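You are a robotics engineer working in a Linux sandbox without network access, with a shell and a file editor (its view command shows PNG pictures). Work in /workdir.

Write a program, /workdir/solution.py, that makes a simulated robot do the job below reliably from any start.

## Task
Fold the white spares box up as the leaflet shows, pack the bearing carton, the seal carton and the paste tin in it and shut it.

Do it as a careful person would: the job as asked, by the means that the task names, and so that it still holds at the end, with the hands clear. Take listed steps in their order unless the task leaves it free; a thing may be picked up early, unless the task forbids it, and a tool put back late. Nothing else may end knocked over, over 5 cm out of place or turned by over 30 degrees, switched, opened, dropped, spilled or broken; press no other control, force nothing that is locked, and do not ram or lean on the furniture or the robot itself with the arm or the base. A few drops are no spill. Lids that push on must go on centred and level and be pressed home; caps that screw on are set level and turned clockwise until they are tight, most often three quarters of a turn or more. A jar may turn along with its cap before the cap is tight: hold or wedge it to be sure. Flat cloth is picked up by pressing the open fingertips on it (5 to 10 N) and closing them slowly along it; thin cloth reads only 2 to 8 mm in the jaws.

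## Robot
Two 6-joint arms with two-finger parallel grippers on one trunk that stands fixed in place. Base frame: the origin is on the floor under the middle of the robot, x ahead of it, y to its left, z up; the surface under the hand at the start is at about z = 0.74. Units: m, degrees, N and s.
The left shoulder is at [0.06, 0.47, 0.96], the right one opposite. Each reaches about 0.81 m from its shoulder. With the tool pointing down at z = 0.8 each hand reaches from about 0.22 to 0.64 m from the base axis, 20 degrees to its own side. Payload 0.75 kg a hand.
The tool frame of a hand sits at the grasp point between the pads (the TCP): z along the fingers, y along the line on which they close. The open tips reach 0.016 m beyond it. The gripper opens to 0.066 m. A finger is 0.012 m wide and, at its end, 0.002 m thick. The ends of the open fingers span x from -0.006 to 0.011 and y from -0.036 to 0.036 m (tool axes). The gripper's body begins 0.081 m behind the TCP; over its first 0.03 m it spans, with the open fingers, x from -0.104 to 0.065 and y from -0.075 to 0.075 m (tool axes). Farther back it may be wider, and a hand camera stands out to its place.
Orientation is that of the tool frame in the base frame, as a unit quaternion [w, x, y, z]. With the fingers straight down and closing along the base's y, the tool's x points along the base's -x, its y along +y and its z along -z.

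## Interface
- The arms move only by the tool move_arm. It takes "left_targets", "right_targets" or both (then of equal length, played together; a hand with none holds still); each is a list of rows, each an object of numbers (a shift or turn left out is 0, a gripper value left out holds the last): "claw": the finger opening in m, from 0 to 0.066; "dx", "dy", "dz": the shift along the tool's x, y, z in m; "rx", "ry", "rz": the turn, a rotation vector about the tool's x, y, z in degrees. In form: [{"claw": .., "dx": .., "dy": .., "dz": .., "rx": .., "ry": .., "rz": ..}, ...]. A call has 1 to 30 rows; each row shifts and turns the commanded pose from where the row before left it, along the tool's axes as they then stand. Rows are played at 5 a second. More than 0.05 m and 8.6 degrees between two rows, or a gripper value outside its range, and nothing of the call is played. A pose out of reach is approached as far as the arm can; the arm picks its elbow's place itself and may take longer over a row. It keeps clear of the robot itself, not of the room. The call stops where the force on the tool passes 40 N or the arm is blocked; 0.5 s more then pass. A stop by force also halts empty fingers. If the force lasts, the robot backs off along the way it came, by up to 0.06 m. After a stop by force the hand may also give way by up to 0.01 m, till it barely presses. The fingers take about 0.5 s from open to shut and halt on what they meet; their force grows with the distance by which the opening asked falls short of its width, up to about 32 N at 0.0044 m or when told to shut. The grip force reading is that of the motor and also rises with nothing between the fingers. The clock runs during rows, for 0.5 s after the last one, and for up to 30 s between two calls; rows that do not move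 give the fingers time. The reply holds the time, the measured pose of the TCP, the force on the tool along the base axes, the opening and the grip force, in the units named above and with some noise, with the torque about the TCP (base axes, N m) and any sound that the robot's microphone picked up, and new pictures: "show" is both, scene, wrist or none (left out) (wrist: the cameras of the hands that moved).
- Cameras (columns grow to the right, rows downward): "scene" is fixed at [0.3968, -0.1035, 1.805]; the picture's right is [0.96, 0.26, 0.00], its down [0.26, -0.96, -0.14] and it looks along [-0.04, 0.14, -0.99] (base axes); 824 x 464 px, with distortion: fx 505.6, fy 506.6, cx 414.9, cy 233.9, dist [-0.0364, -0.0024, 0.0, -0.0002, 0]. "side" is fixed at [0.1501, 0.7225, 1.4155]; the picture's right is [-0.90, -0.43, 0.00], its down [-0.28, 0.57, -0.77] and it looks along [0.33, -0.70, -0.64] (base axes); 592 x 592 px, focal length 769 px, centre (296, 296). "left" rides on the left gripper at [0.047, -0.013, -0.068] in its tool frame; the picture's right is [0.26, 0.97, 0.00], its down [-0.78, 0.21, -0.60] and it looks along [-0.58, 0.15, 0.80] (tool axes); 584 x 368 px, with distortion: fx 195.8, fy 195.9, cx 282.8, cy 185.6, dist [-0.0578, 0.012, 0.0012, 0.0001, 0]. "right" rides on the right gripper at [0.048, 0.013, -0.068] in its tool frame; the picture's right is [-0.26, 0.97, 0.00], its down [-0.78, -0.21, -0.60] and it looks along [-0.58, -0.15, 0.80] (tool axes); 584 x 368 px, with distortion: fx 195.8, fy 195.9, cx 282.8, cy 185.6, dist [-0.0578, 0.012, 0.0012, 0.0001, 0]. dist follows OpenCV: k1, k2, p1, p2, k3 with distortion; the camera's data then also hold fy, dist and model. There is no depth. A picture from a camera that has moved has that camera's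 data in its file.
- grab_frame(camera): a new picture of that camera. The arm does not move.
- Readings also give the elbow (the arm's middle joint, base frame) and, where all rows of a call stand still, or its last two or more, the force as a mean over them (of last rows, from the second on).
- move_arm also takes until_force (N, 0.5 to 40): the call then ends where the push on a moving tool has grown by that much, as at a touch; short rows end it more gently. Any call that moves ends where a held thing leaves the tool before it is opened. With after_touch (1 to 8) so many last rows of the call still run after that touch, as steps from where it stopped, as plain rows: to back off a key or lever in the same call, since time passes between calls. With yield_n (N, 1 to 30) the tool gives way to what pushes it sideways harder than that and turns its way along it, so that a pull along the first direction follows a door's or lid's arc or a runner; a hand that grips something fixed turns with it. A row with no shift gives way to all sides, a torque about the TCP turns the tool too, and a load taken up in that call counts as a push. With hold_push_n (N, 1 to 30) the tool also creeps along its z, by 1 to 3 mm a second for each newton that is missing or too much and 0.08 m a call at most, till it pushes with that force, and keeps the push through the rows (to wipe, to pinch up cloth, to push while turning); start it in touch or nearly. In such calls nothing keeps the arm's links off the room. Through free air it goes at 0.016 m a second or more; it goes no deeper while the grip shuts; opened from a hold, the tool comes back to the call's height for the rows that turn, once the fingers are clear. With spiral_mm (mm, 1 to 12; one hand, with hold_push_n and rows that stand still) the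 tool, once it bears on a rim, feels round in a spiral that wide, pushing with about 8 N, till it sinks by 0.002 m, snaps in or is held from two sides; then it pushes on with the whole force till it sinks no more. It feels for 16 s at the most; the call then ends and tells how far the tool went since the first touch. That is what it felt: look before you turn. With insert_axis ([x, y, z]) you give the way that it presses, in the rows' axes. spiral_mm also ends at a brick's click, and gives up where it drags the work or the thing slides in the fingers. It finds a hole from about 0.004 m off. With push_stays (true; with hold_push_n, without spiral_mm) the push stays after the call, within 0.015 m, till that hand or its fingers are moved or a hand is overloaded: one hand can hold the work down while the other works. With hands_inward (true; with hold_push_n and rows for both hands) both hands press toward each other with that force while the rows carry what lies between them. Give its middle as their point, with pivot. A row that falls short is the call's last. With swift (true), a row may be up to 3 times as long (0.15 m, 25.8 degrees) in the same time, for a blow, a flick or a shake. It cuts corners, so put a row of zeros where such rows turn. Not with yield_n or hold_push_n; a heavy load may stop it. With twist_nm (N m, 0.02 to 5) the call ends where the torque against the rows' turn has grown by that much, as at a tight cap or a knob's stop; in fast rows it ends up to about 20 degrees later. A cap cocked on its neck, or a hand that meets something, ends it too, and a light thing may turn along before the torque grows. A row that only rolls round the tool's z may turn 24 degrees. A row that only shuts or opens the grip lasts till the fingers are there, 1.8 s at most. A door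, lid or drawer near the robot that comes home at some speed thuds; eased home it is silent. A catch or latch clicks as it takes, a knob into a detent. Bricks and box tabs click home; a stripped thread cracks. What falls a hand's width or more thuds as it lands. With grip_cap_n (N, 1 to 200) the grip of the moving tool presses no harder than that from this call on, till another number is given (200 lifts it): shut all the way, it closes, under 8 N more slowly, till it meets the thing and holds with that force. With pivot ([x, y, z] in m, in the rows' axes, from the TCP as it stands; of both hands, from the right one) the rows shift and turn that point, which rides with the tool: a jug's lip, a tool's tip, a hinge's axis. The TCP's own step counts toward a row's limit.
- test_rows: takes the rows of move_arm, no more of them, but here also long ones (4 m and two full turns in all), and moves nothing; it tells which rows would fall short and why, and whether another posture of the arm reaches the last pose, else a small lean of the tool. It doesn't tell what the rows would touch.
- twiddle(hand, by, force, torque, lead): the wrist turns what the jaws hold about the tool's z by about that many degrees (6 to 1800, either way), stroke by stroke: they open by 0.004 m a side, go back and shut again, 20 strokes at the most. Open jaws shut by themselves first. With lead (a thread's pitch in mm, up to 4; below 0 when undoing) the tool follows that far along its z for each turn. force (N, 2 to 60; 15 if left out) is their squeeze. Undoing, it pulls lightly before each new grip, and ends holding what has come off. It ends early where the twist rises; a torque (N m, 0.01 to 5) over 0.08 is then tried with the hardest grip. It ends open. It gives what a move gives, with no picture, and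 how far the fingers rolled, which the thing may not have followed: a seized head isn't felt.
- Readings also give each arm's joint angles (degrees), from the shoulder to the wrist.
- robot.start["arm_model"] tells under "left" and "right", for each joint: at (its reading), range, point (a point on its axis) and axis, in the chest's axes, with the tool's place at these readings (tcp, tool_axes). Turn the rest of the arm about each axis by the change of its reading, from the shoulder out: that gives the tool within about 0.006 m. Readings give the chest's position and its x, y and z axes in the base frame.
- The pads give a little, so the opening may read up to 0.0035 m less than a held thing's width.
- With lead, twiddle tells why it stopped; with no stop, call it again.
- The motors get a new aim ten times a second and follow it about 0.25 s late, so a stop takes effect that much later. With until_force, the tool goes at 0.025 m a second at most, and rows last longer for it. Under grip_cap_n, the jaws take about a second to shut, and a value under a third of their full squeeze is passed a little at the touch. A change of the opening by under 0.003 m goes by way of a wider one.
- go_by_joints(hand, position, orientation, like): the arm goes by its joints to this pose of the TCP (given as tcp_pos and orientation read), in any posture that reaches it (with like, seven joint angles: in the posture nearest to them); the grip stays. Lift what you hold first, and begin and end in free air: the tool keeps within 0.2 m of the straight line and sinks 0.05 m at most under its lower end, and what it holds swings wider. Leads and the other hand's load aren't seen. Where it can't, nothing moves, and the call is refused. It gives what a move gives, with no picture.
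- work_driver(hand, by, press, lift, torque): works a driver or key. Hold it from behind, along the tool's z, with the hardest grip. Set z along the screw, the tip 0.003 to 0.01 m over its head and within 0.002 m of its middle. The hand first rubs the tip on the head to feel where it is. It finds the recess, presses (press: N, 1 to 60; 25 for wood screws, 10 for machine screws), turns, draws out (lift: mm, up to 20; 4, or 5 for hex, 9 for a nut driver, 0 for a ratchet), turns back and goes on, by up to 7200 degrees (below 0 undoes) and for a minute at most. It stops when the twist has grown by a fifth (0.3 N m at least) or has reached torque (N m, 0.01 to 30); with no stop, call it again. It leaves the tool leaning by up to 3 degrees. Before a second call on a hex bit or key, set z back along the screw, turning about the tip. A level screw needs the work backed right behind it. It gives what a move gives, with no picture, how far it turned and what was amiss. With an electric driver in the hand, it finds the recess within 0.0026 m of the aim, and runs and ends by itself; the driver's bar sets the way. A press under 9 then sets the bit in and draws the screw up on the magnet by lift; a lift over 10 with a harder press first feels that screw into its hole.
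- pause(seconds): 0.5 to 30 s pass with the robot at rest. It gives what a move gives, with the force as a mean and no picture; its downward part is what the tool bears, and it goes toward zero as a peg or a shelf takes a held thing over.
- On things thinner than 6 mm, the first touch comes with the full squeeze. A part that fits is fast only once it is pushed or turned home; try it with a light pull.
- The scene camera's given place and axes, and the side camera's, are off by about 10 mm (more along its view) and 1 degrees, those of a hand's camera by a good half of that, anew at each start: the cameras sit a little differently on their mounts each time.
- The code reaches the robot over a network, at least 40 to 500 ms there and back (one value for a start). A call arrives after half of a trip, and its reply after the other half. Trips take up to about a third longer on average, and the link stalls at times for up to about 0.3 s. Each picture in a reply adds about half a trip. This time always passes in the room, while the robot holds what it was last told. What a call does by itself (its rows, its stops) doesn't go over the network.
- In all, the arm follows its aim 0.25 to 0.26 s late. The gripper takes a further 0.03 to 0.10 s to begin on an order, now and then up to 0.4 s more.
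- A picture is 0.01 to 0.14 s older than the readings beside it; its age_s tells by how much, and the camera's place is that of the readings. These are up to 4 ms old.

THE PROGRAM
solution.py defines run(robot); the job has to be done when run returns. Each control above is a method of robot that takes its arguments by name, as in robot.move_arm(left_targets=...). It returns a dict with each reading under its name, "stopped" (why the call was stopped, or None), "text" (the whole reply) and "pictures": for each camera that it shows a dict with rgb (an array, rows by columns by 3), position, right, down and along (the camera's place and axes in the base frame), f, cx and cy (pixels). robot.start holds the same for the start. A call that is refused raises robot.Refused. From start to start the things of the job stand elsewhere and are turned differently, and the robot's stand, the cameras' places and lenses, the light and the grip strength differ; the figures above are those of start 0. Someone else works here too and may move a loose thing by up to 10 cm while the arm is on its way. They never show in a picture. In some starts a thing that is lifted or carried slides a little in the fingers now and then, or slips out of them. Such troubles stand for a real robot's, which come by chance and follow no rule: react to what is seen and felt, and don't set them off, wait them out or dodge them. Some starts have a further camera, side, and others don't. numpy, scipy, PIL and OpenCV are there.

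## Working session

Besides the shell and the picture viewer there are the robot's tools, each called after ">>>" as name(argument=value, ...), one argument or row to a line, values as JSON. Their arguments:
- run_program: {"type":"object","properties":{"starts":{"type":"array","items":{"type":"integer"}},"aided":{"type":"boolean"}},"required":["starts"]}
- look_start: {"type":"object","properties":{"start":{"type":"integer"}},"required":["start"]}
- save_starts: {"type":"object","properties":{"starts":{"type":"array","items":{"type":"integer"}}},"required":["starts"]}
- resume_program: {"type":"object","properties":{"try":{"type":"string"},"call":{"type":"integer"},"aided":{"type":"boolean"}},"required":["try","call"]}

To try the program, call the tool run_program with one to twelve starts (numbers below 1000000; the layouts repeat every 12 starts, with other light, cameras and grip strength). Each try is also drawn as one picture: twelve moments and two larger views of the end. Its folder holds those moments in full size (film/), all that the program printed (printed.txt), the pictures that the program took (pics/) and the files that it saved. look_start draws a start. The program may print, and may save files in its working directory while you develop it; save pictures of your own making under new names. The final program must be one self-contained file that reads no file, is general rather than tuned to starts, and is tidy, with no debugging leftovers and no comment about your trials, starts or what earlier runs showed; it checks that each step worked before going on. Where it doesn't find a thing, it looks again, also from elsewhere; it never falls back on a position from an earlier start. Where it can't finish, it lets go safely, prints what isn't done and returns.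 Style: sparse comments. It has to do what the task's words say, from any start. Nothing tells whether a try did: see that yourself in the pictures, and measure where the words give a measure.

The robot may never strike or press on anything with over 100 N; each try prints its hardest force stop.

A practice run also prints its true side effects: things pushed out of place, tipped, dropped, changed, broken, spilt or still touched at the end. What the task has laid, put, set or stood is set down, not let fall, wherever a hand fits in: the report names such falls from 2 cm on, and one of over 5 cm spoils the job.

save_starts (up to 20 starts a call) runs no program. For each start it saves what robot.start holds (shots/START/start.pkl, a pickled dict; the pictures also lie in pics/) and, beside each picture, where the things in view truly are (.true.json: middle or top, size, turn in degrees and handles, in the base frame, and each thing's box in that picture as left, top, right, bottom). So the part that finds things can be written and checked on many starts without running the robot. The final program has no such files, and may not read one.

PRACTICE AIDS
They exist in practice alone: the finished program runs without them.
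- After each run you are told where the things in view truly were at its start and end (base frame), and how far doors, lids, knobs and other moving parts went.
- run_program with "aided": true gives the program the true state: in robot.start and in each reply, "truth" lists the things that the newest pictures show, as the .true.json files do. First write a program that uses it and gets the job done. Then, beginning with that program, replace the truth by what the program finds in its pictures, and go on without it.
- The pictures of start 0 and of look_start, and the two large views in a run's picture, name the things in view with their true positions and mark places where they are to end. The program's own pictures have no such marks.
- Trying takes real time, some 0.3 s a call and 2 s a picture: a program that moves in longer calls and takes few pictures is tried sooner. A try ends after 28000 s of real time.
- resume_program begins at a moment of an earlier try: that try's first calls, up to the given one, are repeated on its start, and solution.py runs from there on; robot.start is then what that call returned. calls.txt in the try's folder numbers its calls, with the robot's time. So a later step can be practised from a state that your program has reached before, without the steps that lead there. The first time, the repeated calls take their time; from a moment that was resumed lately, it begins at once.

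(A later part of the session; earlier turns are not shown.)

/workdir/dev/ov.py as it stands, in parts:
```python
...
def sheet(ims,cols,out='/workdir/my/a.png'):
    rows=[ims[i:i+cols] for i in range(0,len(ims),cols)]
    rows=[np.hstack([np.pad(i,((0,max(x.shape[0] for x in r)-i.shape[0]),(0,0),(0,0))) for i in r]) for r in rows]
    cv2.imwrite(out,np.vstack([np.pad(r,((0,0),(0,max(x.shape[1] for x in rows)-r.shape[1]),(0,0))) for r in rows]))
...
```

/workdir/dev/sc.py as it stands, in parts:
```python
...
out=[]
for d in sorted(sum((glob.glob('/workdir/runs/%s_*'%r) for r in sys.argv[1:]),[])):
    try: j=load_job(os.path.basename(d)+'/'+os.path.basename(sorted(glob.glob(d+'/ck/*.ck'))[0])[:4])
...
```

>>> run_program(
  starts=[100,101,102,103,104,105,106,107,108,109,110,111],
)

```text
start 100: the program ran to its end; ended at 1942 s after 992 calls; force stops 0; side effects: none; picture: runs/054_start100/film.png
truly, at the start (base frame, m): white spares box middle [0.407, -0.038, 0.741], turned -168.0 degrees; bearing carton middle [0.426, 0.224, 0.749], turned -112.0 degrees; white spares box inside top [0.408, -0.04, 0.743], turned -168.0 degrees; seal carton middle [0.584, 0.336, 0.749], turned 152.0 degrees; paste tin middle [0.33, 0.27, 0.749], turned -89.0 degrees; white spares box right side middle [0.297, -0.061, 0.741], turned to 0.0 degrees (shut 90.0, open 0.0); white spares box right front ear middle [0.276, 0.044, 0.741], turned to -0.0 degrees (shut 90.0, open 0.0); white spares box front wall middle [0.385, 0.067, 0.741], turned to -0.0 degrees (shut 90.0, open 0.0); white spares box right back ear middle [0.319, -0.165, 0.741], turned to 0.0 degrees (shut 90.0, open 0.0); white spares box wall top middle [0.379, 0.095, 0.741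], turned to -0.0 degrees (shut 90.0, open 0.0); white spares box inner wall middle [0.374, 0.123, 0.741], turned to -0.0 degrees (shut 90.0, open 0.0); white spares box back wall middle [0.429, -0.143, 0.741], turned to -0.0 degrees (shut 90.0, open 0.0); white spares box left side middle [0.517, -0.015, 0.741], turned to 0.0 degrees (shut 90.0, open 0.0); white spares box left front ear middle [0.495, 0.09, 0.741], turned to -0.0 degrees (shut 90.0, open 0.0); white spares box right lid wing middle [0.351, -0.267, 0.741], turned to 0.0 degrees (shut 90.0, open 0.0); white spares box left back ear middle [0.539, -0.119, 0.741], turned to 0.0 degrees (shut 90.0, open 0.0)
truly, at the end (base frame, m): white spares box middle [0.397, 0.022, 0.741], turned -177.0 degrees; bearing carton middle [0.435, 0.05, 0.752], turned -177.0 degrees; white spares box inside top [0.397, 0.02, 0.743], turned -177.0 degrees; seal carton middle [0.359, 0.04, 0.752], turned -177.0 degrees; paste tin middle [0.399, -0.014, 0.752], turned 151.0 degrees; push cap middle [0.4, -0.555, 0.746], turned -90.0 degrees; bumper roller middle [0.355, -0.63, 0.749], turned -90.0 degrees; push cap middle [0.49, -0.555, 0.746], turned -90.0 degrees; axle nut middle [0.445, -0.615, 0.747], turned -90.0 degrees; axle spacer middle [0.355, -0.705, 0.744], turned -90.0 degrees; sealed bearing middle [0.445, -0.69, 0.744], turned -90.0 degrees; drive wheel middle [0.56, -0.65, 0.761], turned -90.0 degrees; white spares box wall top middle [0.394, 0.1, 0.793], turned to 90.0 degrees (shut 90.0, open 0.0); white spares box front wall middle [0.393, 0.104, 0.767], turned to 89.4 degrees (shut 90.0, open 0.0); white spares box right front ear middle [0.336, 0.097, 0.767], turned to 89.6 degrees (shut 90.0, open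 0.0); white spares box inner wall middle [0.394, 0.096, 0.767], turned to 89.2 degrees (shut 90.0, open 0.0)
truly, parts that move: white spares box right side turns from 90 (shut) to 0 (open) degrees: 0 at the start, 0 to 161.9 on the way, 89.6 at the end; white spares box right front ear turns from 90 (shut) to 0 (open) degrees: -0 at the start, -78.9 to 165.2 on the way, 89.6 at the end; white spares box front wall turns from 90 (shut) to 0 (open) degrees: -0 at the start, -4 to 90.5 on the way, 89.4 at the end; white spares box right back ear turns from 90 (shut) to 0 (open) degrees: 0 at the start, -78.9 to 165.3 on the way, 89.8 at the end; white spares box wall top turns from 90 (shut) to 0 (open) degrees: -0 at the start, -0.4 to 93.4 on the way, 90 at the end; white spares box inner wall turns from 90 (shut) to 0 (open) degrees: -0 at the start, -0.1 to 109.5 on the way, 89.2 at the end; white spares box back wall turns from 90 (shut) to 0 (open) degrees: -0 at the start, -1.2 to 90.6 on the way, 87.5 at the end; white spares box left side turns from 90 (shut) to 0 (open) degrees: 0 at the start, 0 to 159.8 on the way, 89.5 at the end

start 101: the program ran to its end; ended at 2045 s after 1012 calls; force stops 0; side effects: none; picture: runs/054_start101/film.png
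truly, at the start (base frame, m): white spares box middle [0.406, 0.002, 0.741], turned -156.0 degrees; bearing carton middle [0.323, 0.289, 0.749], turned -151.0 degrees; white spares box inside top [0.407, 0.001, 0.743], turned -156.0 degrees; seal carton middle [0.601, 0.276, 0.749], turned -10.0 degrees; paste tin middle [0.501, 0.266, 0.749], turned -122.0 degrees; white spares box right side middle [0.303, -0.043, 0.741], turned to 0.0 degrees (shut 90.0, open 0.0); white spares box right back ear middle [0.346, -0.14, 0.741], turned to 0.0 degrees (shut 90.0, open 0.0); white spares box back wall middle [0.449, -0.096, 0.741], turned to -0.0 degrees (shut 90.0, open 0.0); white spares box right front ear middle [0.26, 0.056, 0.741], turned to -0.0 degrees (shut 90.0, open 0.0); white spares box right lid wing middle [0.398, -0.233, 0.741], turned to 0.0 degrees (shut 90.0, open 0.0); white spares box front wall middle [0.363, 0.101, 0.741], turned to -0.0 degrees (shut 90.0, open 0.0); white spares box lid middle [0.49, -0.19, 0.741], turned to 0.0 degrees (shut 90.0, open 0.0); white spares box wall top middle [0.352, 0.127, 0.741], turned to -0.0 degrees (shut 90.0, open 0.0); white spares box left side middle [0.509, 0.047, 0.741], turned to 0.0 degrees (shut 90.0, open 0.0); white spares box left back ear middle [0.551, -0.051, 0.741], turned to 0.0 degrees (shut 90.0, open 0.0); white spares box inner wall middle [0.34, 0.153, 0.741], turned to -0.0 degrees (shut 90.0, open 0.0)
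truly, at the end (base frame, m): white spares box middle [0.405, 0.016, 0.741], turned -177.0 degrees; bearing carton middle [0.436, 0.045, 0.752], turned -178.0 degrees; white spares box inside top [0.405, 0.014, 0.743], turned -177.0 degrees; seal carton middle [0.366, 0.029, 0.752], turned 3.0 degrees; paste tin middle [0.407, -0.019, 0.752], turned 150.0 degrees; push cap middle [0.4, -0.505, 0.746], turned -90.0 degrees; bumper roller middle [0.355, -0.58, 0.749], turned -90.0 degrees; axle nut middle [0.445, -0.565, 0.747], turned -90.0 degrees; push cap middle [0.49, -0.505, 0.746], turned -90.0 degrees; axle spacer middle [0.355, -0.655, 0.744], turned -90.0 degrees; sealed bearing middle [0.445, -0.64, 0.744], turned -90.0 degrees; drive wheel middle [0.56, -0.6, 0.761], turned -90.0 degrees; small idler gear middle [0.365, -0.745, 0.746], turned -90.0 degrees; white spares box wall top middle [0.402, 0.095, 0.793], turned to 87.6 degrees (shut 90.0, open 0.0); white spares box right front ear middle [0.344, 0.092, 0.767], turned to 89.6 degrees (shut 90.0, open 0.0); white spares box front wall middle [0.402, 0.098, 0.767], turned to 89.4 degrees (shut 90.0, open 0.0)
truly, parts that move: white spares box right side turns from 90 (shut) to 0 (open) degrees: 0 at the start, 0 to 162 on the way, 89.5 at the end; white spares box right back ear turns from 90 (shut) to 0 (open) degrees: 0 at the start, -78.8 to 165.2 on the way, 90.1 at the end; white spares box back wall turns from 90 (shut) to 0 (open) degrees: -0 at the start, -1.3 to 90.6 on the way, 87.5 at the end; white spares box right front ear turns from 90 (shut) to 0 (open) degrees: -0 at the start, -78.8 to 165.1 on the way, 89.6 at the end; white spares box right lid wing turns from 90 (shut) to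 0 (open) degrees: 0 at the start, 0 to 163 on the way, 90.6 at the end; white spares box front wall turns from 90 (shut) to 0 (open) degrees: -0 at the start, -6.1 to 90.6 on the way, 89.4 at the end; white spares box lid turns from 90 (shut) to 0 (open) degrees: 0 at the start, -0.4 to 92.2 on the way, 92.2 at the end; white spares box wall top turns from 90 (shut) to 0 (open) degrees: -0 at the start, -0.5 to 90.3 on the way, 87.6 at the end

start 102: the program ran to its end; ended at 2009 s after 988 calls; force stops 0; side effects: none; picture: runs/054_start102/film.png
truly, at the start (base frame, m): white spares box middle [0.383, -0.05, 0.741], turned -168.0 degrees; bearing carton middle [0.432, 0.352, 0.749], turned 94.0 degrees; white spares box inside top [0.383, -0.052, 0.743], turned -168.0 degrees; seal carton middle [0.556, 0.231, 0.749], turned -24.0 degrees; paste tin middle [0.382, 0.265, 0.749], turned -14.0 degrees; white spares box right side middle [0.273, -0.074, 0.741], turned to 0.0 degrees (shut 90.0, open 0.0); white spares box front wall middle [0.36, 0.055, 0.741], turned to -0.0 degrees (shut 90.0, open 0.0); white spares box right front ear middle [0.25, 0.031, 0.741], turned to -0.0 degrees (shut 90.0, open 0.0); white spares box wall top middle [0.354, 0.083, 0.741], turned to -0.0 degrees (shut 90.0, open 0.0); white spares box back wall middle [0.406, -0.155, 0.741], turned to -0.0 degrees (shut 90.0, open 0.0); white spares box left side middle [0.492, -0.026, 0.741], turned to 0.0 degrees (shut 90.0, open 0.0); white spares box right back ear middle [0.296, -0.178, 0.741], turned to 0.0 degrees (shut 90.0, open 0.0); white spares box inner wall middle [0.348, 0.111, 0.741], turned to -0.0 degrees (shut 90.0, open 0.0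); white spares box left front ear middle [0.469, 0.079, 0.741], turned to -0.0 degrees (shut 90.0, open 0.0); white spares box left back ear middle [0.515, -0.13, 0.741], turned to 0.0 degrees (shut 90.0, open 0.0); white spares box lid middle [0.428, -0.254, 0.741], turned to 0.0 degrees (shut 90.0, open 0.0)
truly, at the end (base frame, m): white spares box middle [0.408, -0.01, 0.741], turned -179.0 degrees; bearing carton middle [0.441, 0.012, 0.752], turned 91.0 degrees; white spares box inside top [0.408, -0.012, 0.743], turned -179.0 degrees; seal carton middle [0.369, 0.004, 0.752], turned 1.0 degrees; paste tin middle [0.41, -0.049, 0.752], turned -132.0 degrees; push cap middle [0.35, -0.555, 0.746], turned -90.0 degrees; push cap middle [0.44, -0.555, 0.746], turned -90.0 degrees; axle nut middle [0.395, -0.615, 0.747], turned -90.0 degrees; bumper roller middle [0.305, -0.63, 0.749], turned -90.0 degrees; sealed bearing middle [0.395, -0.69, 0.744], turned -90.0 degrees; drive wheel middle [0.51, -0.65, 0.761], turned -90.0 degrees; axle spacer middle [0.305, -0.705, 0.744], turned -90.0 degrees; white spares box right back ear middle [0.351, -0.089, 0.767], turned to 90.6 degrees (shut 90.0, open 0.0); white spares box back wall middle [0.409, -0.093, 0.767], turned to 87.8 degrees (shut 90.0, open 0.0)
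truly, parts that move: white spares box right side turns from 90 (shut) to 0 (open) degrees: 0 at the start, 0 to 161.9 on the way, 89.9 at the end; white spares box front wall turns from 90 (shut) to 0 (open) degrees: -0 at the start, -4.9 to 90.6 on the way, 89.5 at the end; white spares box right front ear turns from 90 (shut) to 0 (open) degrees: -0 at the start, -78.9 to 164.1 on the way, 89.6 at the end; white spares box wall top turns from 90 (shut) to 0 (open) degrees: -0 at the start, -0.4 to 87.5 on the way, 85.1 at the end; white spares box back wall turns from 90 (shut) to 0 (open) degrees: -0 at the start, -1.3 to 90.5 on the way, 87.8 at the end; white spares box left side turns from 90 (shut) to 0 (open) degrees: 0 at the start, 0 to 159.7 on the way, 89.9 at the end; white spares box right back ear turns from 90 (shut) to 0 (open) degrees: 0 at the start, -78.9 to 166.2 on the way, 90.6 at the end; white spares box inner wall turns from 90 (shut) to 0 (open) degrees: -0 at the start, -0 to 136.5 on the way, 94 at the end

start 103: the program ran to its end; ended at 1827 s after 994 calls; force stops 0; side effects: none; picture: runs/054_start103/film.png
truly, at the start (base frame, m): white spares box middle [0.36, -0.042, 0.741], turned -151.0 degrees; bearing carton middle [0.335, 0.283, 0.749], turned 103.0 degrees; white spares box inside top [0.361, -0.043, 0.743], turned -151.0 degrees; seal carton middle [0.437, 0.229, 0.749], turned -161.0 degrees; paste tin middle [0.528, 0.245, 0.749], turned 68.0 degrees; white spares box right side middle [0.262, -0.097, 0.741], turned to 0.0 degrees (shut 90.0, open 0.0); white spares box back wall middle [0.412, -0.135, 0.741], turned to -0.0 degrees (shut 90.0, open 0.0); white spares box front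 wall middle [0.307, 0.052, 0.741], turned to -0.0 degrees (shut 90.0, open 0.0); white spares box right back ear middle [0.315, -0.19, 0.741], turned to 0.0 degrees (shut 90.0, open 0.0); white spares box left side middle [0.457, 0.013, 0.741], turned to 0.0 degrees (shut 90.0, open 0.0); white spares box wall top middle [0.293, 0.077, 0.741], turned to -0.0 degrees (shut 90.0, open 0.0); white spares box right front ear middle [0.209, -0.003, 0.741], turned to -0.0 degrees (shut 90.0, open 0.0); white spares box left back ear middle [0.51, -0.08, 0.741], turned to 0.0 degrees (shut 90.0, open 0.0); white spares box inner wall middle [0.279, 0.102, 0.741], turned to -0.0 degrees (shut 90.0, open 0.0); white spares box left front ear middle [0.405, 0.107, 0.741], turned to -0.0 degrees (shut 90.0, open 0.0); white spares box lid middle [0.462, -0.224, 0.741], turned to 0.0 degrees (shut 90.0, open 0.0)
truly, at the end (base frame, m): white spares box middle [0.409, 0.013, 0.741], turned -179.0 degrees; bearing carton middle [0.448, 0.039, 0.752], turned 0.0 degrees; white spares box inside top [0.409, 0.011, 0.743], turned -179.0 degrees; seal carton middle [0.369, 0.03, 0.752], turned -180.0 degrees; paste tin middle [0.409, -0.023, 0.752], turned -20.0 degrees; push cap middle [0.3, -0.555, 0.746], turned -90.0 degrees; push cap middle [0.39, -0.555, 0.746], turned -90.0 degrees; axle nut middle [0.345, -0.615, 0.747], turned -90.0 degrees; bumper roller middle [0.255, -0.63, 0.749], turned -90.0 degrees; drive wheel middle [0.46, -0.65, 0.761], turned -90.0 degrees; sealed bearing middle [0.345, -0.69, 0.744], turned -90.0 degrees; axle spacer middle [0.255, -0.705, 0.744], turned -90.0 degrees; white spares box wall top middle [0.408, 0.091, 0.793], turned to 86.2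 degrees (shut 90.0, open 0.0); white spares box right front ear middle [0.351, 0.09, 0.767], turned to 89.6 degrees (shut 90.0, open 0.0); white spares box front wall middle [0.408, 0.094, 0.767], turned to 89.5 degrees (shut 90.0, open 0.0); white spares box inner wall middle [0.408, 0.087, 0.768], turned to 93.0 degrees (shut 90.0, open 0.0)
truly, parts that move: white spares box right side turns from 90 (shut) to 0 (open) degrees: 0 at the start, 0 to 161.1 on the way, 89.6 at the end; white spares box back wall turns from 90 (shut) to 0 (open) degrees: -0 at the start, -1.3 to 90.6 on the way, 87.7 at the end; white spares box front wall turns from 90 (shut) to 0 (open) degrees: -0 at the start, -9.4 to 90.6 on the way, 89.5 at the end; white spares box right back ear turns from 90 (shut) to 0 (open) degrees: 0 at the start, -77.3 to 164.4 on the way, 90.3 at the end; white spares box left side turns from 90 (shut) to 0 (open) degrees: 0 at the start, 0 to 160.9 on the way, 89.6 at the end; white spares box wall top turns from 90 (shut) to 0 (open) degrees: -0 at the start, -1 to 88.6 on the way, 86.2 at the end; white spares box right front ear turns from 90 (shut) to 0 (open) degrees: -0 at the start, -77.3 to 163.9 on the way, 89.6 at the end; white spares box left back ear turns from 90 (shut) to 0 (open) degrees: 0 at the start, -77.5 to 163.6 on the way, 90.1 at the end

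start 104: the program ran to its end; ended at 2665 s after 1384 calls; force stops 2, the hardest at 41 N; side effects: none; picture: runs/054_start104/film.png
truly, at the start (base frame, m): white spares box middle [0.392, -0.271, 0.741], turned 146.0 degrees; bearing carton middle [0.469, 0.014, 0.749], turned -126.0 degrees; white spares box inside top [0.391, -0.273, 0.743], turned 146.0 degrees; seal carton middle [0.519, -0.046, 0.749], turned -6.0 degrees; paste tin middle [0.382, -0.023, 0.749], turned 176.0 degrees; box leaflet middle [0.504, -0.549, 0.873], turned -131.0 degrees; white spares box left side middle [0.485, -0.334, 0.741], turned to 0.0 degrees (shut 90.0, open 0.0); white spares box left back ear middle [0.425, -0.422, 0.741], turned to 0.0 degrees (shut 90.0, open 0.0); white spares box back wall middle [0.332, -0.36, 0.741], turned to -0.0 degrees (shut 90.0, open 0.0); white spares box left front ear middle [0.545, -0.245, 0.741], turned to -0.0 degrees (shut 90.0, open 0.0); white spares box left lid wing middle [0.358, -0.504, 0.741], turned to 0.0 degrees (shut 90.0, open 0.0); white spares box lid middle [0.275, -0.445, 0.741], turned to 0.0 degrees (shut 90.0, open 0.0); white spares box front wall middle [0.452, -0.182, 0.741], turned to -0.0 degrees (shut 90.0, open 0.0); white spares box wall top middle [0.468, -0.158, 0.741], turned to -0.0 degrees (shut 90.0, open 0.0); white spares box right side middle [0.299, -0.209, 0.741], turned to 0.0 degrees (shut 90.0, open 0.0); white spares box right back ear middle [0.24, -0.297, 0.741], turned to 0.0 degrees (shut 90.0, open 0.0)
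truly, at the end (base frame, m): white spares box middle [0.421, -0.115, 0.741], turned 170.0 degrees; bearing carton middle [0.46, -0.103, 0.752], turned 170.0 degrees; white spares box inside top [0.421, -0.116, 0.743], turned 170.0 degrees; seal carton middle [0.389, -0.088, 0.752], turned -10.0 degrees; paste tin middle [0.414, -0.149, 0.752], turned -45.0 degrees; box leaflet middle [0.521, -0.559, 0.873], turned -135.0 degrees; white spares box back wall middle [0.406, -0.196, 0.767], turned to 87.7 degrees (shut 90.0, open 0.0); white spares box right back ear middle [0.35, -0.181, 0.767], turned to 89.5 degrees (shut 90.0, open 0.0); white spares box left back ear middle [0.464, -0.202, 0.767], turned to 89.5 degrees (shut 90.0, open 0.0); white spares box lid middle [0.42, -0.122, 0.789], turned to 94.8 degrees (shut 90.0, open 0.0); white spares box right lid wing middle [0.339, -0.105, 0.769], turned to 89.7 degrees (shut 90.0, open 0.0); white spares box right side middle [0.336, -0.099, 0.767], turned to 89.7 degrees (shut 90.0, open 0.0); white spares box left lid wing middle [0.501, -0.134, 0.769], turned to 91.0 degrees (shut 90.0, open 0.0); white spares box left side middle [0.506, -0.13, 0.767], turned to 89.7 degrees (shut 90.0, open 0.0)
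truly, parts that move: white spares box left side turns from 90 (shut) to 0 (open) degrees: 0 at the start, 0 to 162 on the way, 89.7 at the end; white spares box left back ear turns from 90 (shut) to 0 (open) degrees: 0 at the start, -78.8 to 167.4 on the way, 89.5 at the end; white spares box back wall turns from 90 (shut) to 0 (open) degrees: -0 at the start, -1.3 to 90.5 on the way, 87.7 at the end; white spares box left front ear turns from 90 (shut) to 0 (open) degrees: -0 at the start, -78.8 to 164.1 on the way, 89.6 at the end; white spares box left lid wing turns from 90 (shut) to 0 (open) degrees: 0 at the start, 0 to 165.6 on the way, 91 at the end; white spares box lid turns from 90 (shut) to 0 (open) degrees: 0 at the start, -0.3 to 94.8 on the way, 94.8 at the end; white spares box front wall turns from 90 (shut) to 0 (open) degrees: -0 at the start, -5.3 to 90.6 on the way, 89.4 at the end; white spares box wall top turns from 90 (shut) to 0 (open) degrees: -0 at the start, -0.3 to 96 on the way, 91.2 at the end

start 105: the program ran to its end; ended at 1907 s after 1014 calls; force stops 1, the hardest at 40 N; side effects: none; picture: runs/054_start105/film.png
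truly, at the start (base frame, m): white spares box middle [0.334, -0.004, 0.741], turned 174.0 degrees; bearing carton middle [0.38, 0.36, 0.749], turned 2.0 degrees; white spares box inside top [0.334, -0.005, 0.743], turned 174.0 degrees; seal carton middle [0.482, 0.276, 0.749], turned 4.0 degrees; paste tin middle [0.482, 0.361, 0.749], turned 12.0 degrees; white spares box right side middle [0.223, 0.008, 0.741], turned to 0.0 degrees (shut 90.0, open 0.0); white spares box front wall middle [0.345, 0.103, 0.741], turned to -0.0 degrees (shut 90.0, open 0.0); white spares box back wall middle [0.323, -0.11, 0.741], turned to -0.0 degrees (shut 90.0, open 0.0); white spares box right front ear middle [0.234, 0.115, 0.741], turned to -0.0 degrees (shut 90.0, open 0.0); white spares box right back ear middle [0.211, -0.098, 0.741], turned to 0.0 degrees (shut 90.0, open 0.0); white spares box wall top middle [0.348, 0.132, 0.741], turned to -0.0 degrees (shut 90.0, open 0.0); white spares box left side middle [0.446, -0.016, 0.741], turned to 0.0 degrees (shut 90.0, open 0.0); white spares box inner wall middle [0.351, 0.16, 0.741], turned to -0.0 degrees (shut 90.0, open 0.0); white spares box left front ear middle [0.457, 0.091, 0.741], turned to -0.0 degrees (shut 90.0, open 0.0); white spares box left back ear middle [0.434, -0.122, 0.741], turned to 0.0 degrees (shut 90.0, open 0.0); white spares box lid middle [0.312, -0.212, 0.741], turned to 0.0 degrees (shut 90.0, open 0.0)
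truly, at the end (base frame, m): white spares box middle [0.406, 0.017, 0.741], turned -178.0 degrees; bearing carton middle [0.442, 0.04, 0.752], turned -178.0 degrees; white spares box inside top [0.406, 0.015, 0.743], turned -178.0 degrees; seal carton middle [0.365, 0.031, 0.752], turned 2.0 degrees; paste tin middle [0.407, -0.02, 0.752], turned -107.0 degrees; push cap middle [0.3, -0.505, 0.746], turned -90.0 degrees; push cap middle [0.39, -0.505, 0.746], turned -90.0 degrees; axle nut middle [0.345, -0.565, 0.747], turned -90.0 degrees; bumper roller middle [0.255, -0.58, 0.749], turned -90.0 degrees; drive wheel middle [0.46, -0.6, 0.761], turned -90.0 degrees; sealed bearing middle [0.345, -0.64, 0.744], turned -90.0 degrees; axle spacer middle [0.255, -0.655, 0.744], turned -90.0 degrees; small idler gear middle [0.265, -0.745, 0.746], turned -90.0 degrees; white spares box wall top middle [0.404, 0.095, 0.793], turned to 88.6 degrees (shut 90.0, open 0.0); white spares box right front ear middle [0.346, 0.093, 0.767], turned to 89.6 degrees (shut 90.0, open 0.0); white spares box front wall middle [0.404, 0.098, 0.767], turned to 89.4 degrees (shut 90.0, open 0.0)
truly, parts that move: white spares box right side turns from 90 (shut) to 0 (open) degrees: 0 at the start, 0 to 162.1 on the way, 89.5 at the end; white spares box front wall turns from 90 (shut) to 0 (open) degrees: -0 at the start, -5.3 to 90.6 on the way, 89.4 at the end; white spares box back wall turns from 90 (shut) to 0 (open) degrees: -0 at the start, -1.3 to 90.5 on the way, 90 at the end; white spares box right front ear turns from 90 (shut) to 0 (open) degrees: -0 at the start, -78.9 to 165.8 on the way, 89.6 at the end; white spares box right back ear turns from 90 (shut) to 0 (open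) degrees: 0 at the start, -78.9 to 166 on the way, 89.6 at the end; white spares box wall top turns from 90 (shut) to 0 (open) degrees: -0 at the start, -0.5 to 89.6 on the way, 88.6 at the end; white spares box left side turns from 90 (shut) to 0 (open) degrees: 0 at the start, 0 to 162 on the way, 89.5 at the end; white spares box inner wall turns from 90 (shut) to 0 (open) degrees: -0 at the start, -0 to 110.7 on the way, 90.6 at the end

start 106: the program ran to its end; ended at 1890 s after 1032 calls; force stops 0; side effects: none; picture: runs/054_start106/film.png
truly, at the start (base frame, m): white spares box middle [0.377, -0.061, 0.741], turned -162.0 degrees; bearing carton middle [0.528, 0.226, 0.749], turned 9.0 degrees; white spares box inside top [0.377, -0.062, 0.743], turned -162.0 degrees; seal carton middle [0.35, 0.303, 0.749], turned 5.0 degrees; paste tin middle [0.31, 0.231, 0.749], turned 60.0 degrees; white spares box front wall middle [0.343, 0.041, 0.741], turned to -0.0 degrees (shut 90.0, open 0.0); white spares box right side middle [0.27, -0.096, 0.741], turned to 0.0 degrees (shut 90.0, open 0.0); white spares box wall top middle [0.334, 0.069, 0.741], turned to -0.0 degrees (shut 90.0, open 0.0); white spares box right front ear middle [0.237, 0.006, 0.741], turned to -0.0 degrees (shut 90.0, open 0.0); white spares box left side middle [0.483, -0.026, 0.741], turned to 0.0 degrees (shut 90.0, open 0.0); white spares box inner wall middle [0.325, 0.096, 0.741], turned to -0.0 degrees (shut 90.0, open 0.0); white spares box back wall middle [0.41, -0.163, 0.741], turned to -0.0 degrees (shut 90.0, open 0.0); white spares box left front ear middle [0.45, 0.076, 0.741], turned to -0.0 degrees (shut 90.0, open 0.0); white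 spares box right back ear middle [0.303, -0.197, 0.741], turned to 0.0 degrees (shut 90.0, open 0.0); white spares box left back ear middle [0.516, -0.128, 0.741], turned to 0.0 degrees (shut 90.0, open 0.0); white spares box lid middle [0.442, -0.26, 0.741], turned to 0.0 degrees (shut 90.0, open 0.0)
truly, at the end (base frame, m): white spares box middle [0.411, 0.005, 0.741], turned -178.0 degrees; bearing carton middle [0.449, 0.026, 0.752], turned 4.0 degrees; white spares box inside top [0.411, 0.003, 0.743], turned -178.0 degrees; seal carton middle [0.374, 0.016, 0.752], turned 4.0 degrees; paste tin middle [0.416, -0.035, 0.752], turned -25.0 degrees; push cap middle [0.35, -0.555, 0.746], turned -90.0 degrees; push cap middle [0.44, -0.555, 0.746], turned -90.0 degrees; axle nut middle [0.395, -0.615, 0.747], turned -90.0 degrees; bumper roller middle [0.305, -0.63, 0.749], turned -90.0 degrees; sealed bearing middle [0.395, -0.69, 0.744], turned -90.0 degrees; drive wheel middle [0.51, -0.65, 0.761], turned -90.0 degrees; axle spacer middle [0.305, -0.705, 0.744], turned -90.0 degrees; white spares box wall top middle [0.408, 0.083, 0.793], turned to 85.0 degrees (shut 90.0, open 0.0); small idler gear middle [0.315, -0.795, 0.746], turned -90.0 degrees
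truly, parts that move: white spares box front wall turns from 90 (shut) to 0 (open) degrees: -0 at the start, -5 to 90.6 on the way, 89.5 at the end; white spares box right side turns from 90 (shut) to 0 (open) degrees: 0 at the start, 0 to 160.8 on the way, 89.5 at the end; white spares box wall top turns from 90 (shut) to 0 (open) degrees: -0 at the start, -0.4 to 88.1 on the way, 85 at the end; white spares box right front ear turns from 90 (shut) to 0 (open) degrees: -0 at the start, -76.6 to 166.1 on the way, 89.6 at the end; white spares box left side turns from 90 (shut) to 0 (open) degrees: 0 at the start, 0 to 161.7 on the way, 89.5 at the end; white spares box inner wall turns from 90 (shut) to 0 (open) degrees: -0 at the start, -0 to 127.7 on the way, 94.2 at the end; white spares box back wall turns from 90 (shut) to 0 (open) degrees: -0 at the start, -1.7 to 90.5 on the way, 89.9 at the end; white spares box left front ear turns from 90 (shut) to 0 (open) degrees: -0 at the start, -78.8 to 164.6 on the way, 89.6 at the end

start 107: the program ran to its end; ended at 2573 s after 1267 calls; force stops 1, the hardest at 40 N; side effects: none; picture: runs/054_start107/film.png
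truly, at the start (base frame, m): white spares box middle [0.415, -0.267, 0.741], turned 136.0 degrees; bearing carton middle [0.502, 0.026, 0.749], turned -152.0 degrees; white spares box inside top [0.414, -0.268, 0.743], turned 136.0 degrees; seal carton middle [0.371, -0.051, 0.749], turned -148.0 degrees; paste tin middle [0.639, -0.153, 0.749], turned 106.0 degrees; white spares box back wall middle [0.34, -0.343, 0.741], turned to -0.0 degrees (shut 90.0, open 0.0); white spares box right back ear middle [0.26, -0.264, 0.741], turned to 0.0 degrees (shut 90.0, open 0.0); white spares box lid middle [0.269, -0.416, 0.741], turned to 0.0 degrees (shut 90.0, open 0.0); white spares box left back ear middle [0.42, -0.421, 0.741], turned to 0.0 degrees (shut 90.0, open 0.0); white spares box right lid wing middle [0.194, -0.347, 0.741], turned to 0.0 degrees (shut 90.0, open 0.0); white spares box right side middle [0.335, -0.188, 0.741], turned to 0.0 degrees (shut 90.0, open 0.0); white spares box left lid wing middle [0.339, -0.49, 0.741], turned to 0.0 degrees (shut 90.0, open 0.0); white spares box left side middle [0.495, -0.345, 0.741], turned to 0.0 degrees (shut 90.0, open 0.0); white spares box lid flap middle [0.2, -0.486, 0.741], turned to 0.0 degrees (shut 90.0, open 0.0); white spares box front wall middle [0.49, -0.19, 0.741], turned to -0.0 degrees (shut 90.0, open 0.0); white spares box right front ear middle [0.41, -0.111, 0.741], turned to -0.0 degrees (shut 90.0, open 0.0)
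truly, at the end (base frame, m): white spares box middle [0.427, -0.12, 0.741], turned 169.0 degrees; bearing carton middle [0.47, -0.109, 0.752], turned 169.0 degrees; white spares box inside top [0.427, -0.122, 0.743], turned 169.0 degrees; seal carton middle [0.396, -0.105, 0.752], turned 170.0 degrees; paste tin middle [0.419, -0.176, 0.752], turned 6.0 degrees; white spares box back wall middle [0.412, -0.201, 0.767], turned to 89.3 degrees (shut 90.0, open 0.0); box leaflet middle [0.644, -0.479, 0.873], turned -117.0 degrees; white spares box right back ear middle [0.356, -0.186, 0.767], turned to 91.4 degrees (shut 90.0, open 0.0); white spares box left back ear middle [0.47, -0.208, 0.767], turned to 89.6 degrees (shut 90.0, open 0.0); white spares box lid middle [0.426, -0.126, 0.789], turned to 93.2 degrees (shut 90.0, open 0.0); white spares box right lid wing middle [0.346, -0.109, 0.769], turned to 91.9 degrees (shut 90.0, open 0.0); white spares box right side middle [0.342, -0.105, 0.767], turned to 90.8 degrees (shut 90.0, open 0.0); white spares box left lid wing middle [0.505, -0.138, 0.769], turned to 95.2 degrees (shut 90.0, open 0.0); white spares box left side middle [0.512, -0.136, 0.767], turned to 89.5 degrees (shut 90.0, open 0.0)
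truly, parts that move: white spares box back wall turns from 90 (shut) to 0 (open) degrees: -0 at the start, -1.5 to 90.6 on the way, 89.3 at the end; white spares box right back ear turns from 90 (shut) to 0 (open) degrees: 0 at the start, -68.6 to 165.5 on the way, 91.4 at the end; white spares box lid turns from 90 (shut) to 0 (open) degrees: 0 at the start, -0.4 to 93.2 on the way, 93.2 at the end; white spares box left back ear turns from 90 (shut) to 0 (open) degrees: 0 at the start, -74.6 to 165.1 on the way, 89.6 at the end; white spares box right lid wing turns from 90 (shut) to 0 (open) degrees: 0 at the start, 0 to 165.5 on the way, 91.9 at the end; white spares box right side turns from 90 (shut) to 0 (open) degrees: 0 at the start, 0 to 158.1 on the way, 90.8 at the end; white spares box left lid wing turns from 90 (shut) to 0 (open) degrees: 0 at the start, 0 to 171.1 on the way, 95.2 at the end; white spares box left side turns from 90 (shut) to 0 (open) degrees: 0 at the start, 0 to 160.5 on the way, 89.5 at the end

start 108: the program ran to its end; ended at 2009 s after 1058 calls; force stops 0; side effects: none; picture: runs/054_start108/film.png
truly, at the start (base frame, m): white spares box middle [0.364, -0.027, 0.741], turned 179.0 degrees; bearing carton middle [0.414, 0.277, 0.749], turned -27.0 degrees; white spares box inside top [0.364, -0.029, 0.743], turned 179.0 degrees; seal carton middle [0.561, 0.343, 0.749], turned -151.0 degrees; paste tin middle [0.335, 0.239, 0.749], turned -33.0 degrees; white spares box right side middle [0.252, -0.025, 0.741], turned to 0.0 degrees (shut 90.0, open 0.0); white spares box right back ear middle [0.25, -0.131, 0.741], turned to 0.0 degrees (shut 90.0, open 0.0); white spares box back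 wall middle [0.362, -0.134, 0.741], turned to -0.0 degrees (shut 90.0, open 0.0); white spares box right front ear middle [0.254, 0.083, 0.741], turned to -0.0 degrees (shut 90.0, open 0.0); white spares box front wall middle [0.366, 0.08, 0.741], turned to -0.0 degrees (shut 90.0, open 0.0); white spares box wall top middle [0.367, 0.109, 0.741], turned to -0.0 degrees (shut 90.0, open 0.0); white spares box right lid wing middle [0.258, -0.237, 0.741], turned to 0.0 degrees (shut 90.0, open 0.0); white spares box left side middle [0.476, -0.029, 0.741], turned to 0.0 degrees (shut 90.0, open 0.0); white spares box lid middle [0.36, -0.236, 0.741], turned to 0.0 degrees (shut 90.0, open 0.0); white spares box left back ear middle [0.474, -0.136, 0.741], turned to 0.0 degrees (shut 90.0, open 0.0); white spares box inner wall middle [0.368, 0.138, 0.741], turned to -0.0 degrees (shut 90.0, open 0.0)
truly, at the end (base frame, m): white spares box middle [0.408, 0.004, 0.741], turned -179.0 degrees; bearing carton middle [0.448, 0.025, 0.752], turned -179.0 degrees; white spares box inside top [0.408, 0.003, 0.743], turned -179.0 degrees; seal carton middle [0.374, 0.017, 0.752], turned -179.0 degrees; paste tin middle [0.41, -0.033, 0.752], turned -120.0 degrees; push cap middle [0.35, -0.555, 0.746], turned -90.0 degrees; push cap middle [0.44, -0.555, 0.746], turned -90.0 degrees; axle nut middle [0.395, -0.615, 0.747], turned -90.0 degrees; bumper roller middle [0.305, -0.63, 0.749], turned -90.0 degrees; sealed bearing middle [0.395, -0.69, 0.744], turned -90.0 degrees; drive wheel middle [0.51, -0.65, 0.761], turned -90.0 degrees; axle spacer middle [0.305, -0.705, 0.744], turned -90.0 degrees; white spares box wall top middle [0.407, 0.083, 0.792], turned to 92.1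 degrees (shut 90.0, open 0.0); white spares box right front ear middle [0.349, 0.082, 0.767], turned to 89.6 degrees (shut 90.0, open 0.0); white spares box front wall middle [0.407, 0.086, 0.767], turned to 89.5 degrees (shut 90.0, open 0.0)
truly, parts that move: white spares box right side turns from 90 (shut) to 0 (open) degrees: 0 at the start, 0 to 161.6 on the way, 89.6 at the end; white spares box right back ear turns from 90 (shut) to 0 (open) degrees: 0 at the start, -78.8 to 165.4 on the way, 89.8 at the end; white spares box back wall turns from 90 (shut) to 0 (open) degrees: -0 at the start, -1.3 to 90.5 on the way, 87.7 at the end; white spares box right front ear turns from 90 (shut) to 0 (open) degrees: -0 at the start, -78.2 to 165.3 on the way, 89.6 at the end; white spares box front wall turns from 90 (shut) to 0 (open) degrees: -0 at the start, -4.7 to 90.5 on the way, 89.5 at the end; white spares box wall top turns from 90 (shut) to 0 (open) degrees: -0 at the start, -0.4 to 94.6 on the way, 92.1 at the end; white spares box right lid wing turns from 90 (shut) to 0 (open) degrees: 0 at the start, 0 to 164.9 on the way, 95.3 at the end; white spares box left side turns from 90 (shut) to 0 (open) degrees: 0 at the start, 0 to 161.6 on the way, 89.6 at the end

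start 109: the program ran to its end; ended at 2013 s after 954 calls; force stops 2, the hardest at 40 N; side effects: none; picture: runs/054_start109/film.png
truly, at the start (base frame, m): white spares box middle [0.471, -0.048, 0.741], turned 180.0 degrees; bearing carton middle [0.398, 0.26, 0.749], turned -40.0 degrees; white spares box inside top [0.471, -0.05, 0.743], turned 180.0 degrees; seal carton middle [0.528, 0.232, 0.749], turned -94.0 degrees; paste tin middle [0.629, 0.236, 0.749], turned 45.0 degrees; white spares box right side middle [0.359, -0.047, 0.741], turned to 0.0 degrees (shut 90.0, open 0.0); white spares box inner wall middle [0.472, 0.116, 0.741], turned to -0.0 degrees (shut 90.0, open 0.0); white spares box right back ear middle [0.358, -0.154, 0.741], turned to 0.0 degrees (shut 90.0, open 0.0); white spares box wall top middle [0.472, 0.088, 0.741], turned to -0.0 degrees (shut 90.0, open 0.0); white spares box right front ear middle [0.36, 0.06, 0.741], turned to -0.0 degrees (shut 90.0, open 0.0); white spares box front wall middle [0.472, 0.059, 0.741], turned to -0.0 degrees (shut 90.0, open 0.0); white spares box back wall middle [0.47, -0.155, 0.741], turned to -0.0 degrees (shut 90.0, open 0.0); white spares box right lid wing middle [0.368, -0.26, 0.741], turned to 0.0 degrees (shut 90.0, open 0.0); white spares box left front ear middle [0.584, 0.059, 0.741], turned to -0.0 degrees (shut 90.0, open 0.0); white spares box lid middle [0.469, -0.257, 0.741], turned to 0.0 degrees (shut 90.0, open 0.0); white spares box left side middle [0.583, -0.049, 0.741], turned to 0.0 degrees (shut 90.0, open 0.0)
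truly, at the end (base frame, m): white spares box middle [0.41, 0.003, 0.741], turned -179.0 degrees; bearing carton middle [0.448, 0.026, 0.752], turned -179.0 degrees; white spares box inside top [0.41, 0.001, 0.743], turned -179.0 degrees; seal carton middle [0.372, 0.017, 0.752], turned -179.0 degrees; paste tin middle [0.412, -0.034, 0.752], turned 16.0 degrees; push cap middle [0.4, -0.555, 0.746], turned -90.0 degrees; bumper roller middle [0.355, -0.63, 0.749], turned -90.0 degrees; push cap middle [0.49, -0.555, 0.746], turned -90.0 degrees; axle nut middle [0.445, -0.615, 0.747], turned -90.0 degrees; axle spacer middle [0.355, -0.705, 0.744], turned -90.0 degrees; sealed bearing middle [0.445, -0.69, 0.744], turned -90.0 degrees; drive wheel middle [0.56, -0.65, 0.761], turned -90.0 degrees; white spares box wall top middle [0.409, 0.081, 0.793], turned to 89.3 degrees (shut 90.0, open 0.0)
truly, parts that move: white spares box right side turns from 90 (shut) to 0 (open) degrees: 0 at the start, 0 to 162 on the way, 89.7 at the end; white spares box inner wall turns from 90 (shut) to 0 (open) degrees: -0 at the start, -0 to 109.1 on the way, 89.9 at the end; white spares box right back ear turns from 90 (shut) to 0 (open) degrees: 0 at the start, -78.9 to 165 on the way, 90.1 at the end; white spares box wall top turns from 90 (shut) to 0 (open) degrees: -0 at the start, -0.4 to 90.5 on the way, 89.3 at the end; white spares box right front ear turns from 90 (shut) to 0 (open) degrees: -0 at the start, -78.5 to 165.2 on the way, 89.6 at the end; white spares box front wall turns from 90 (shut) to 0 (open) degrees: -0 at the start, -3.8 to 90.6 on the way, 89.4 at the end; white spares box back wall turns from 90 (shut) to 0 (open) degrees: -0 at the start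, -1.3 to 90.5 on the way, 89.9 at the end; white spares box right lid wing turns from 90 (shut) to 0 (open) degrees: 0 at the start, 0 to 160.2 on the way, 89.2 at the end

start 110: the program ran to its end; ended at 2014 s after 1032 calls; force stops 0; side effects: none; picture: runs/054_start110/film.png
truly, at the start (base frame, m): white spares box middle [0.374, -0.029, 0.741], turned -174.0 degrees; bearing carton middle [0.389, 0.273, 0.749], turned 165.0 degrees; white spares box inside top [0.374, -0.031, 0.743], turned -174.0 degrees; seal carton middle [0.638, 0.282, 0.749], turned 22.0 degrees; paste tin middle [0.286, 0.217, 0.749], turned -175.0 degrees; white spares box inner wall middle [0.358, 0.135, 0.741], turned to -0.0 degrees (shut 90.0, open 0.0); white spares box wall top middle [0.36, 0.106, 0.741], turned to -0.0 degrees (shut 90.0, open 0.0); white spares box right side middle [0.262, -0.04, 0.741], turned to 0.0 degrees (shut 90.0, open 0.0); white spares box front wall middle [0.363, 0.077, 0.741], turned to -0.0 degrees (shut 90.0, open 0.0); white spares box left front ear middle [0.475, 0.089, 0.741], turned to -0.0 degrees (shut 90.0, open 0.0); white spares box right front ear middle [0.252, 0.067, 0.741], turned to -0.0 degrees (shut 90.0, open 0.0); white spares box right back ear middle [0.273, -0.147, 0.741], turned to 0.0 degrees (shut 90.0, open 0.0); white spares box back wall middle [0.385, -0.136, 0.741], turned to -0.0 degrees (shut 90.0, open 0.0); white spares box left side middle [0.485, -0.018, 0.741], turned to 0.0 degrees (shut 90.0, open 0.0); white spares box left back ear middle [0.496, -0.124, 0.741], turned to 0.0 degrees (shut 90.0, open 0.0); white spares box right lid wing middle [0.294, -0.251, 0.741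], turned to 0.0 degrees (shut 90.0, open 0.0)
truly, at the end (base frame, m): white spares box middle [0.414, -0.003, 0.741], turned -178.0 degrees; bearing carton middle [0.453, 0.023, 0.752], turned 2.0 degrees; white spares box inside top [0.414, -0.004, 0.743], turned -178.0 degrees; seal carton middle [0.381, 0.011, 0.752], turned 3.0 degrees; paste tin middle [0.419, -0.037, 0.752], turned -54.0 degrees; push cap middle [0.35, -0.555, 0.746], turned -90.0 degrees; push cap middle [0.44, -0.555, 0.746], turned -90.0 degrees; axle nut middle [0.395, -0.615, 0.747], turned -90.0 degrees; bumper roller middle [0.305, -0.63, 0.749], turned -90.0 degrees; sealed bearing middle [0.395, -0.69, 0.744], turned -90.0 degrees; drive wheel middle [0.51, -0.65, 0.761], turned -90.0 degrees; axle spacer middle [0.305, -0.705, 0.744], turned -90.0 degrees; white spares box wall top middle [0.411, 0.076, 0.793], turned to 85.1 degrees (shut 90.0, open 0.0); small idler gear middle [0.315, -0.795, 0.746], turned -90.0 degrees
truly, parts that move: white spares box inner wall turns from 90 (shut) to 0 (open) degrees: -0 at the start, -0.1 to 132.4 on the way, 94.1 at the end; white spares box wall top turns from 90 (shut) to 0 (open) degrees: -0 at the start, -0.5 to 87.2 on the way, 85.1 at the end; white spares box right side turns from 90 (shut) to 0 (open) degrees: 0 at the start, 0 to 162.1 on the way, 90 at the end; white spares box front wall turns from 90 (shut) to 0 (open) degrees: -0 at the start, -4.5 to 90.7 on the way, 89.5 at the end; white spares box left front ear turns from 90 (shut) to 0 (open) degrees: -0 at the start, -33.2 to 165.4 on the way, 89.6 at the end; white spares box right front ear turns from 90 (shut) to 0 (open) degrees: -0 at the start, -78.9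 to 164.9 on the way, 89.6 at the end; white spares box right back ear turns from 90 (shut) to 0 (open) degrees: 0 at the start, -78.9 to 165.4 on the way, 90.2 at the end; white spares box back wall turns from 90 (shut) to 0 (open) degrees: -0 at the start, -1.1 to 90.5 on the way, 89.6 at the end

start 111: the program ran to its end; ended at 2116 s after 982 calls; force stops 1, the hardest at 40 N; side effects: none; picture: runs/054_start111/film.png
truly, at the start (base frame, m): white spares box middle [0.447, -0.062, 0.741], turned 164.0 degrees; bearing carton middle [0.562, 0.274, 0.749], turned 118.0 degrees; white spares box inside top [0.446, -0.064, 0.743], turned 164.0 degrees; seal carton middle [0.468, 0.205, 0.749], turned 175.0 degrees; paste tin middle [0.324, 0.279, 0.749], turned 82.0 degrees; white spares box right side middle [0.339, -0.031, 0.741], turned to 0.0 degrees (shut 90.0, open 0.0); white spares box right back ear middle [0.309, -0.133, 0.741], turned to 0.0 degrees (shut 90.0, open 0.0); white spares box right front ear middle [0.37, 0.073, 0.741], turned to -0.0 degrees (shut 90.0, open 0.0); white spares box inner wall middle [0.493, 0.096, 0.741], turned to -0.0 degrees (shut 90.0, open 0.0); white spares box back wall middle [0.416, -0.165, 0.741], turned to -0.0 degrees (shut 90.0, open 0.0); white spares box wall top middle [0.485, 0.068, 0.741], turned to -0.0 degrees (shut 90.0, open 0.0); white spares box right lid wing middle [0.289, -0.237, 0.741], turned to 0.0 degrees (shut 90.0, open 0.0); white spares box front wall middle [0.477, 0.041, 0.741], turned to -0.0 degrees (shut 90.0, open 0.0); white spares box lid middle [0.387, -0.263, 0.741], turned to 0.0 degrees (shut 90.0, open 0.0); white spares box left side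 middle [0.554, -0.094, 0.741], turned to 0.0 degrees (shut 90.0, open 0.0); white spares box left back ear middle [0.524, -0.196, 0.741], turned to 0.0 degrees (shut 90.0, open 0.0)
truly, at the end (base frame, m): white spares box middle [0.403, 0.008, 0.741], turned -178.0 degrees; bearing carton middle [0.438, 0.035, 0.752], turned -179.0 degrees; white spares box inside top [0.403, 0.007, 0.743], turned -178.0 degrees; seal carton middle [0.363, 0.027, 0.752], turned -179.0 degrees; paste tin middle [0.403, -0.026, 0.752], turned -36.0 degrees; push cap middle [0.4, -0.505, 0.746], turned -90.0 degrees; bumper roller middle [0.355, -0.58, 0.749], turned -90.0 degrees; axle nut middle [0.445, -0.565, 0.747], turned -90.0 degrees; push cap middle [0.49, -0.505, 0.746], turned -90.0 degrees; axle spacer middle [0.355, -0.655, 0.744], turned -90.0 degrees; sealed bearing middle [0.445, -0.64, 0.744], turned -90.0 degrees; drive wheel middle [0.56, -0.6, 0.761], turned -90.0 degrees; small idler gear middle [0.365, -0.745, 0.746], turned -90.0 degrees; white spares box wall top middle [0.4, 0.087, 0.793], turned to 86.7 degrees (shut 90.0, open 0.0); white spares box front wall middle [0.4, 0.09, 0.767], turned to 89.4 degrees (shut 90.0, open 0.0); white spares box right front ear middle [0.343, 0.085, 0.767], turned to 89.6 degrees (shut 90.0, open 0.0)
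truly, parts that move: white spares box right side turns from 90 (shut) to 0 (open) degrees: 0 at the start, 0 to 161.8 on the way, 89.9 at the end; white spares box right back ear turns from 90 (shut) to 0 (open) degrees: 0 at the start, -78.9 to 164.8 on the way, 90.1 at the end; white spares box right front ear turns from 90 (shut) to 0 (open) degrees: -0 at the start, -78.8 to 163.3 on the way, 89.6 at the end; white spares box inner wall turns from 90 (shut) to 0 (open) degrees: -0 at the start, -0 to 122.1 on the way, 92.5 at the end; white spares box back wall turns from 90 (shut) to 0 (open) degrees: -0 at the start, -1.3 to 90.5 on the way, 90 at the end; white spares box wall top turns from 90 (shut) to 0 (open) degrees: -0 at the start, -0.5 to 89.3 on the way, 86.7 at the end; white spares box right lid wing turns from 90 (shut) to 0 (open) degrees: 0 at the start, 0 to 163.4 on the way, 91.2 at the end; white spares box front wall turns from 90 (shut) to 0 (open) degrees: -0 at the start, -5.8 to 90.6 on the way, 89.4 at the end
```

```bash
cd /workdir; wc -c runs/054_*/printed.txt | tail -1; cat > dev/end.py <<'EOF'
"""last hand picture of each try -> my/a.png"""
from ov import *
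ims=[]
for d in sorted(glob.glob('/workdir/runs/%s_*'%sys.argv[1])):
    f=max(glob.glob(d+'/pics/*_left.png')+glob.glob(d+'/pics/*_right.png'),key=lambda x:int(os.path.basename(x).split('_')[0]))
    im=cv2.resize(cv2.imread(f)[40:250,150:420],None,fx=1.2,fy=1.2);cv2.putText(im,d.split('start')[-1],(5,20),0,.7,(0,0,255),2);ims.append(im)
sheet(ims,4)
EOF
dev/py dev/end.py 054
```

```text
0 total
```

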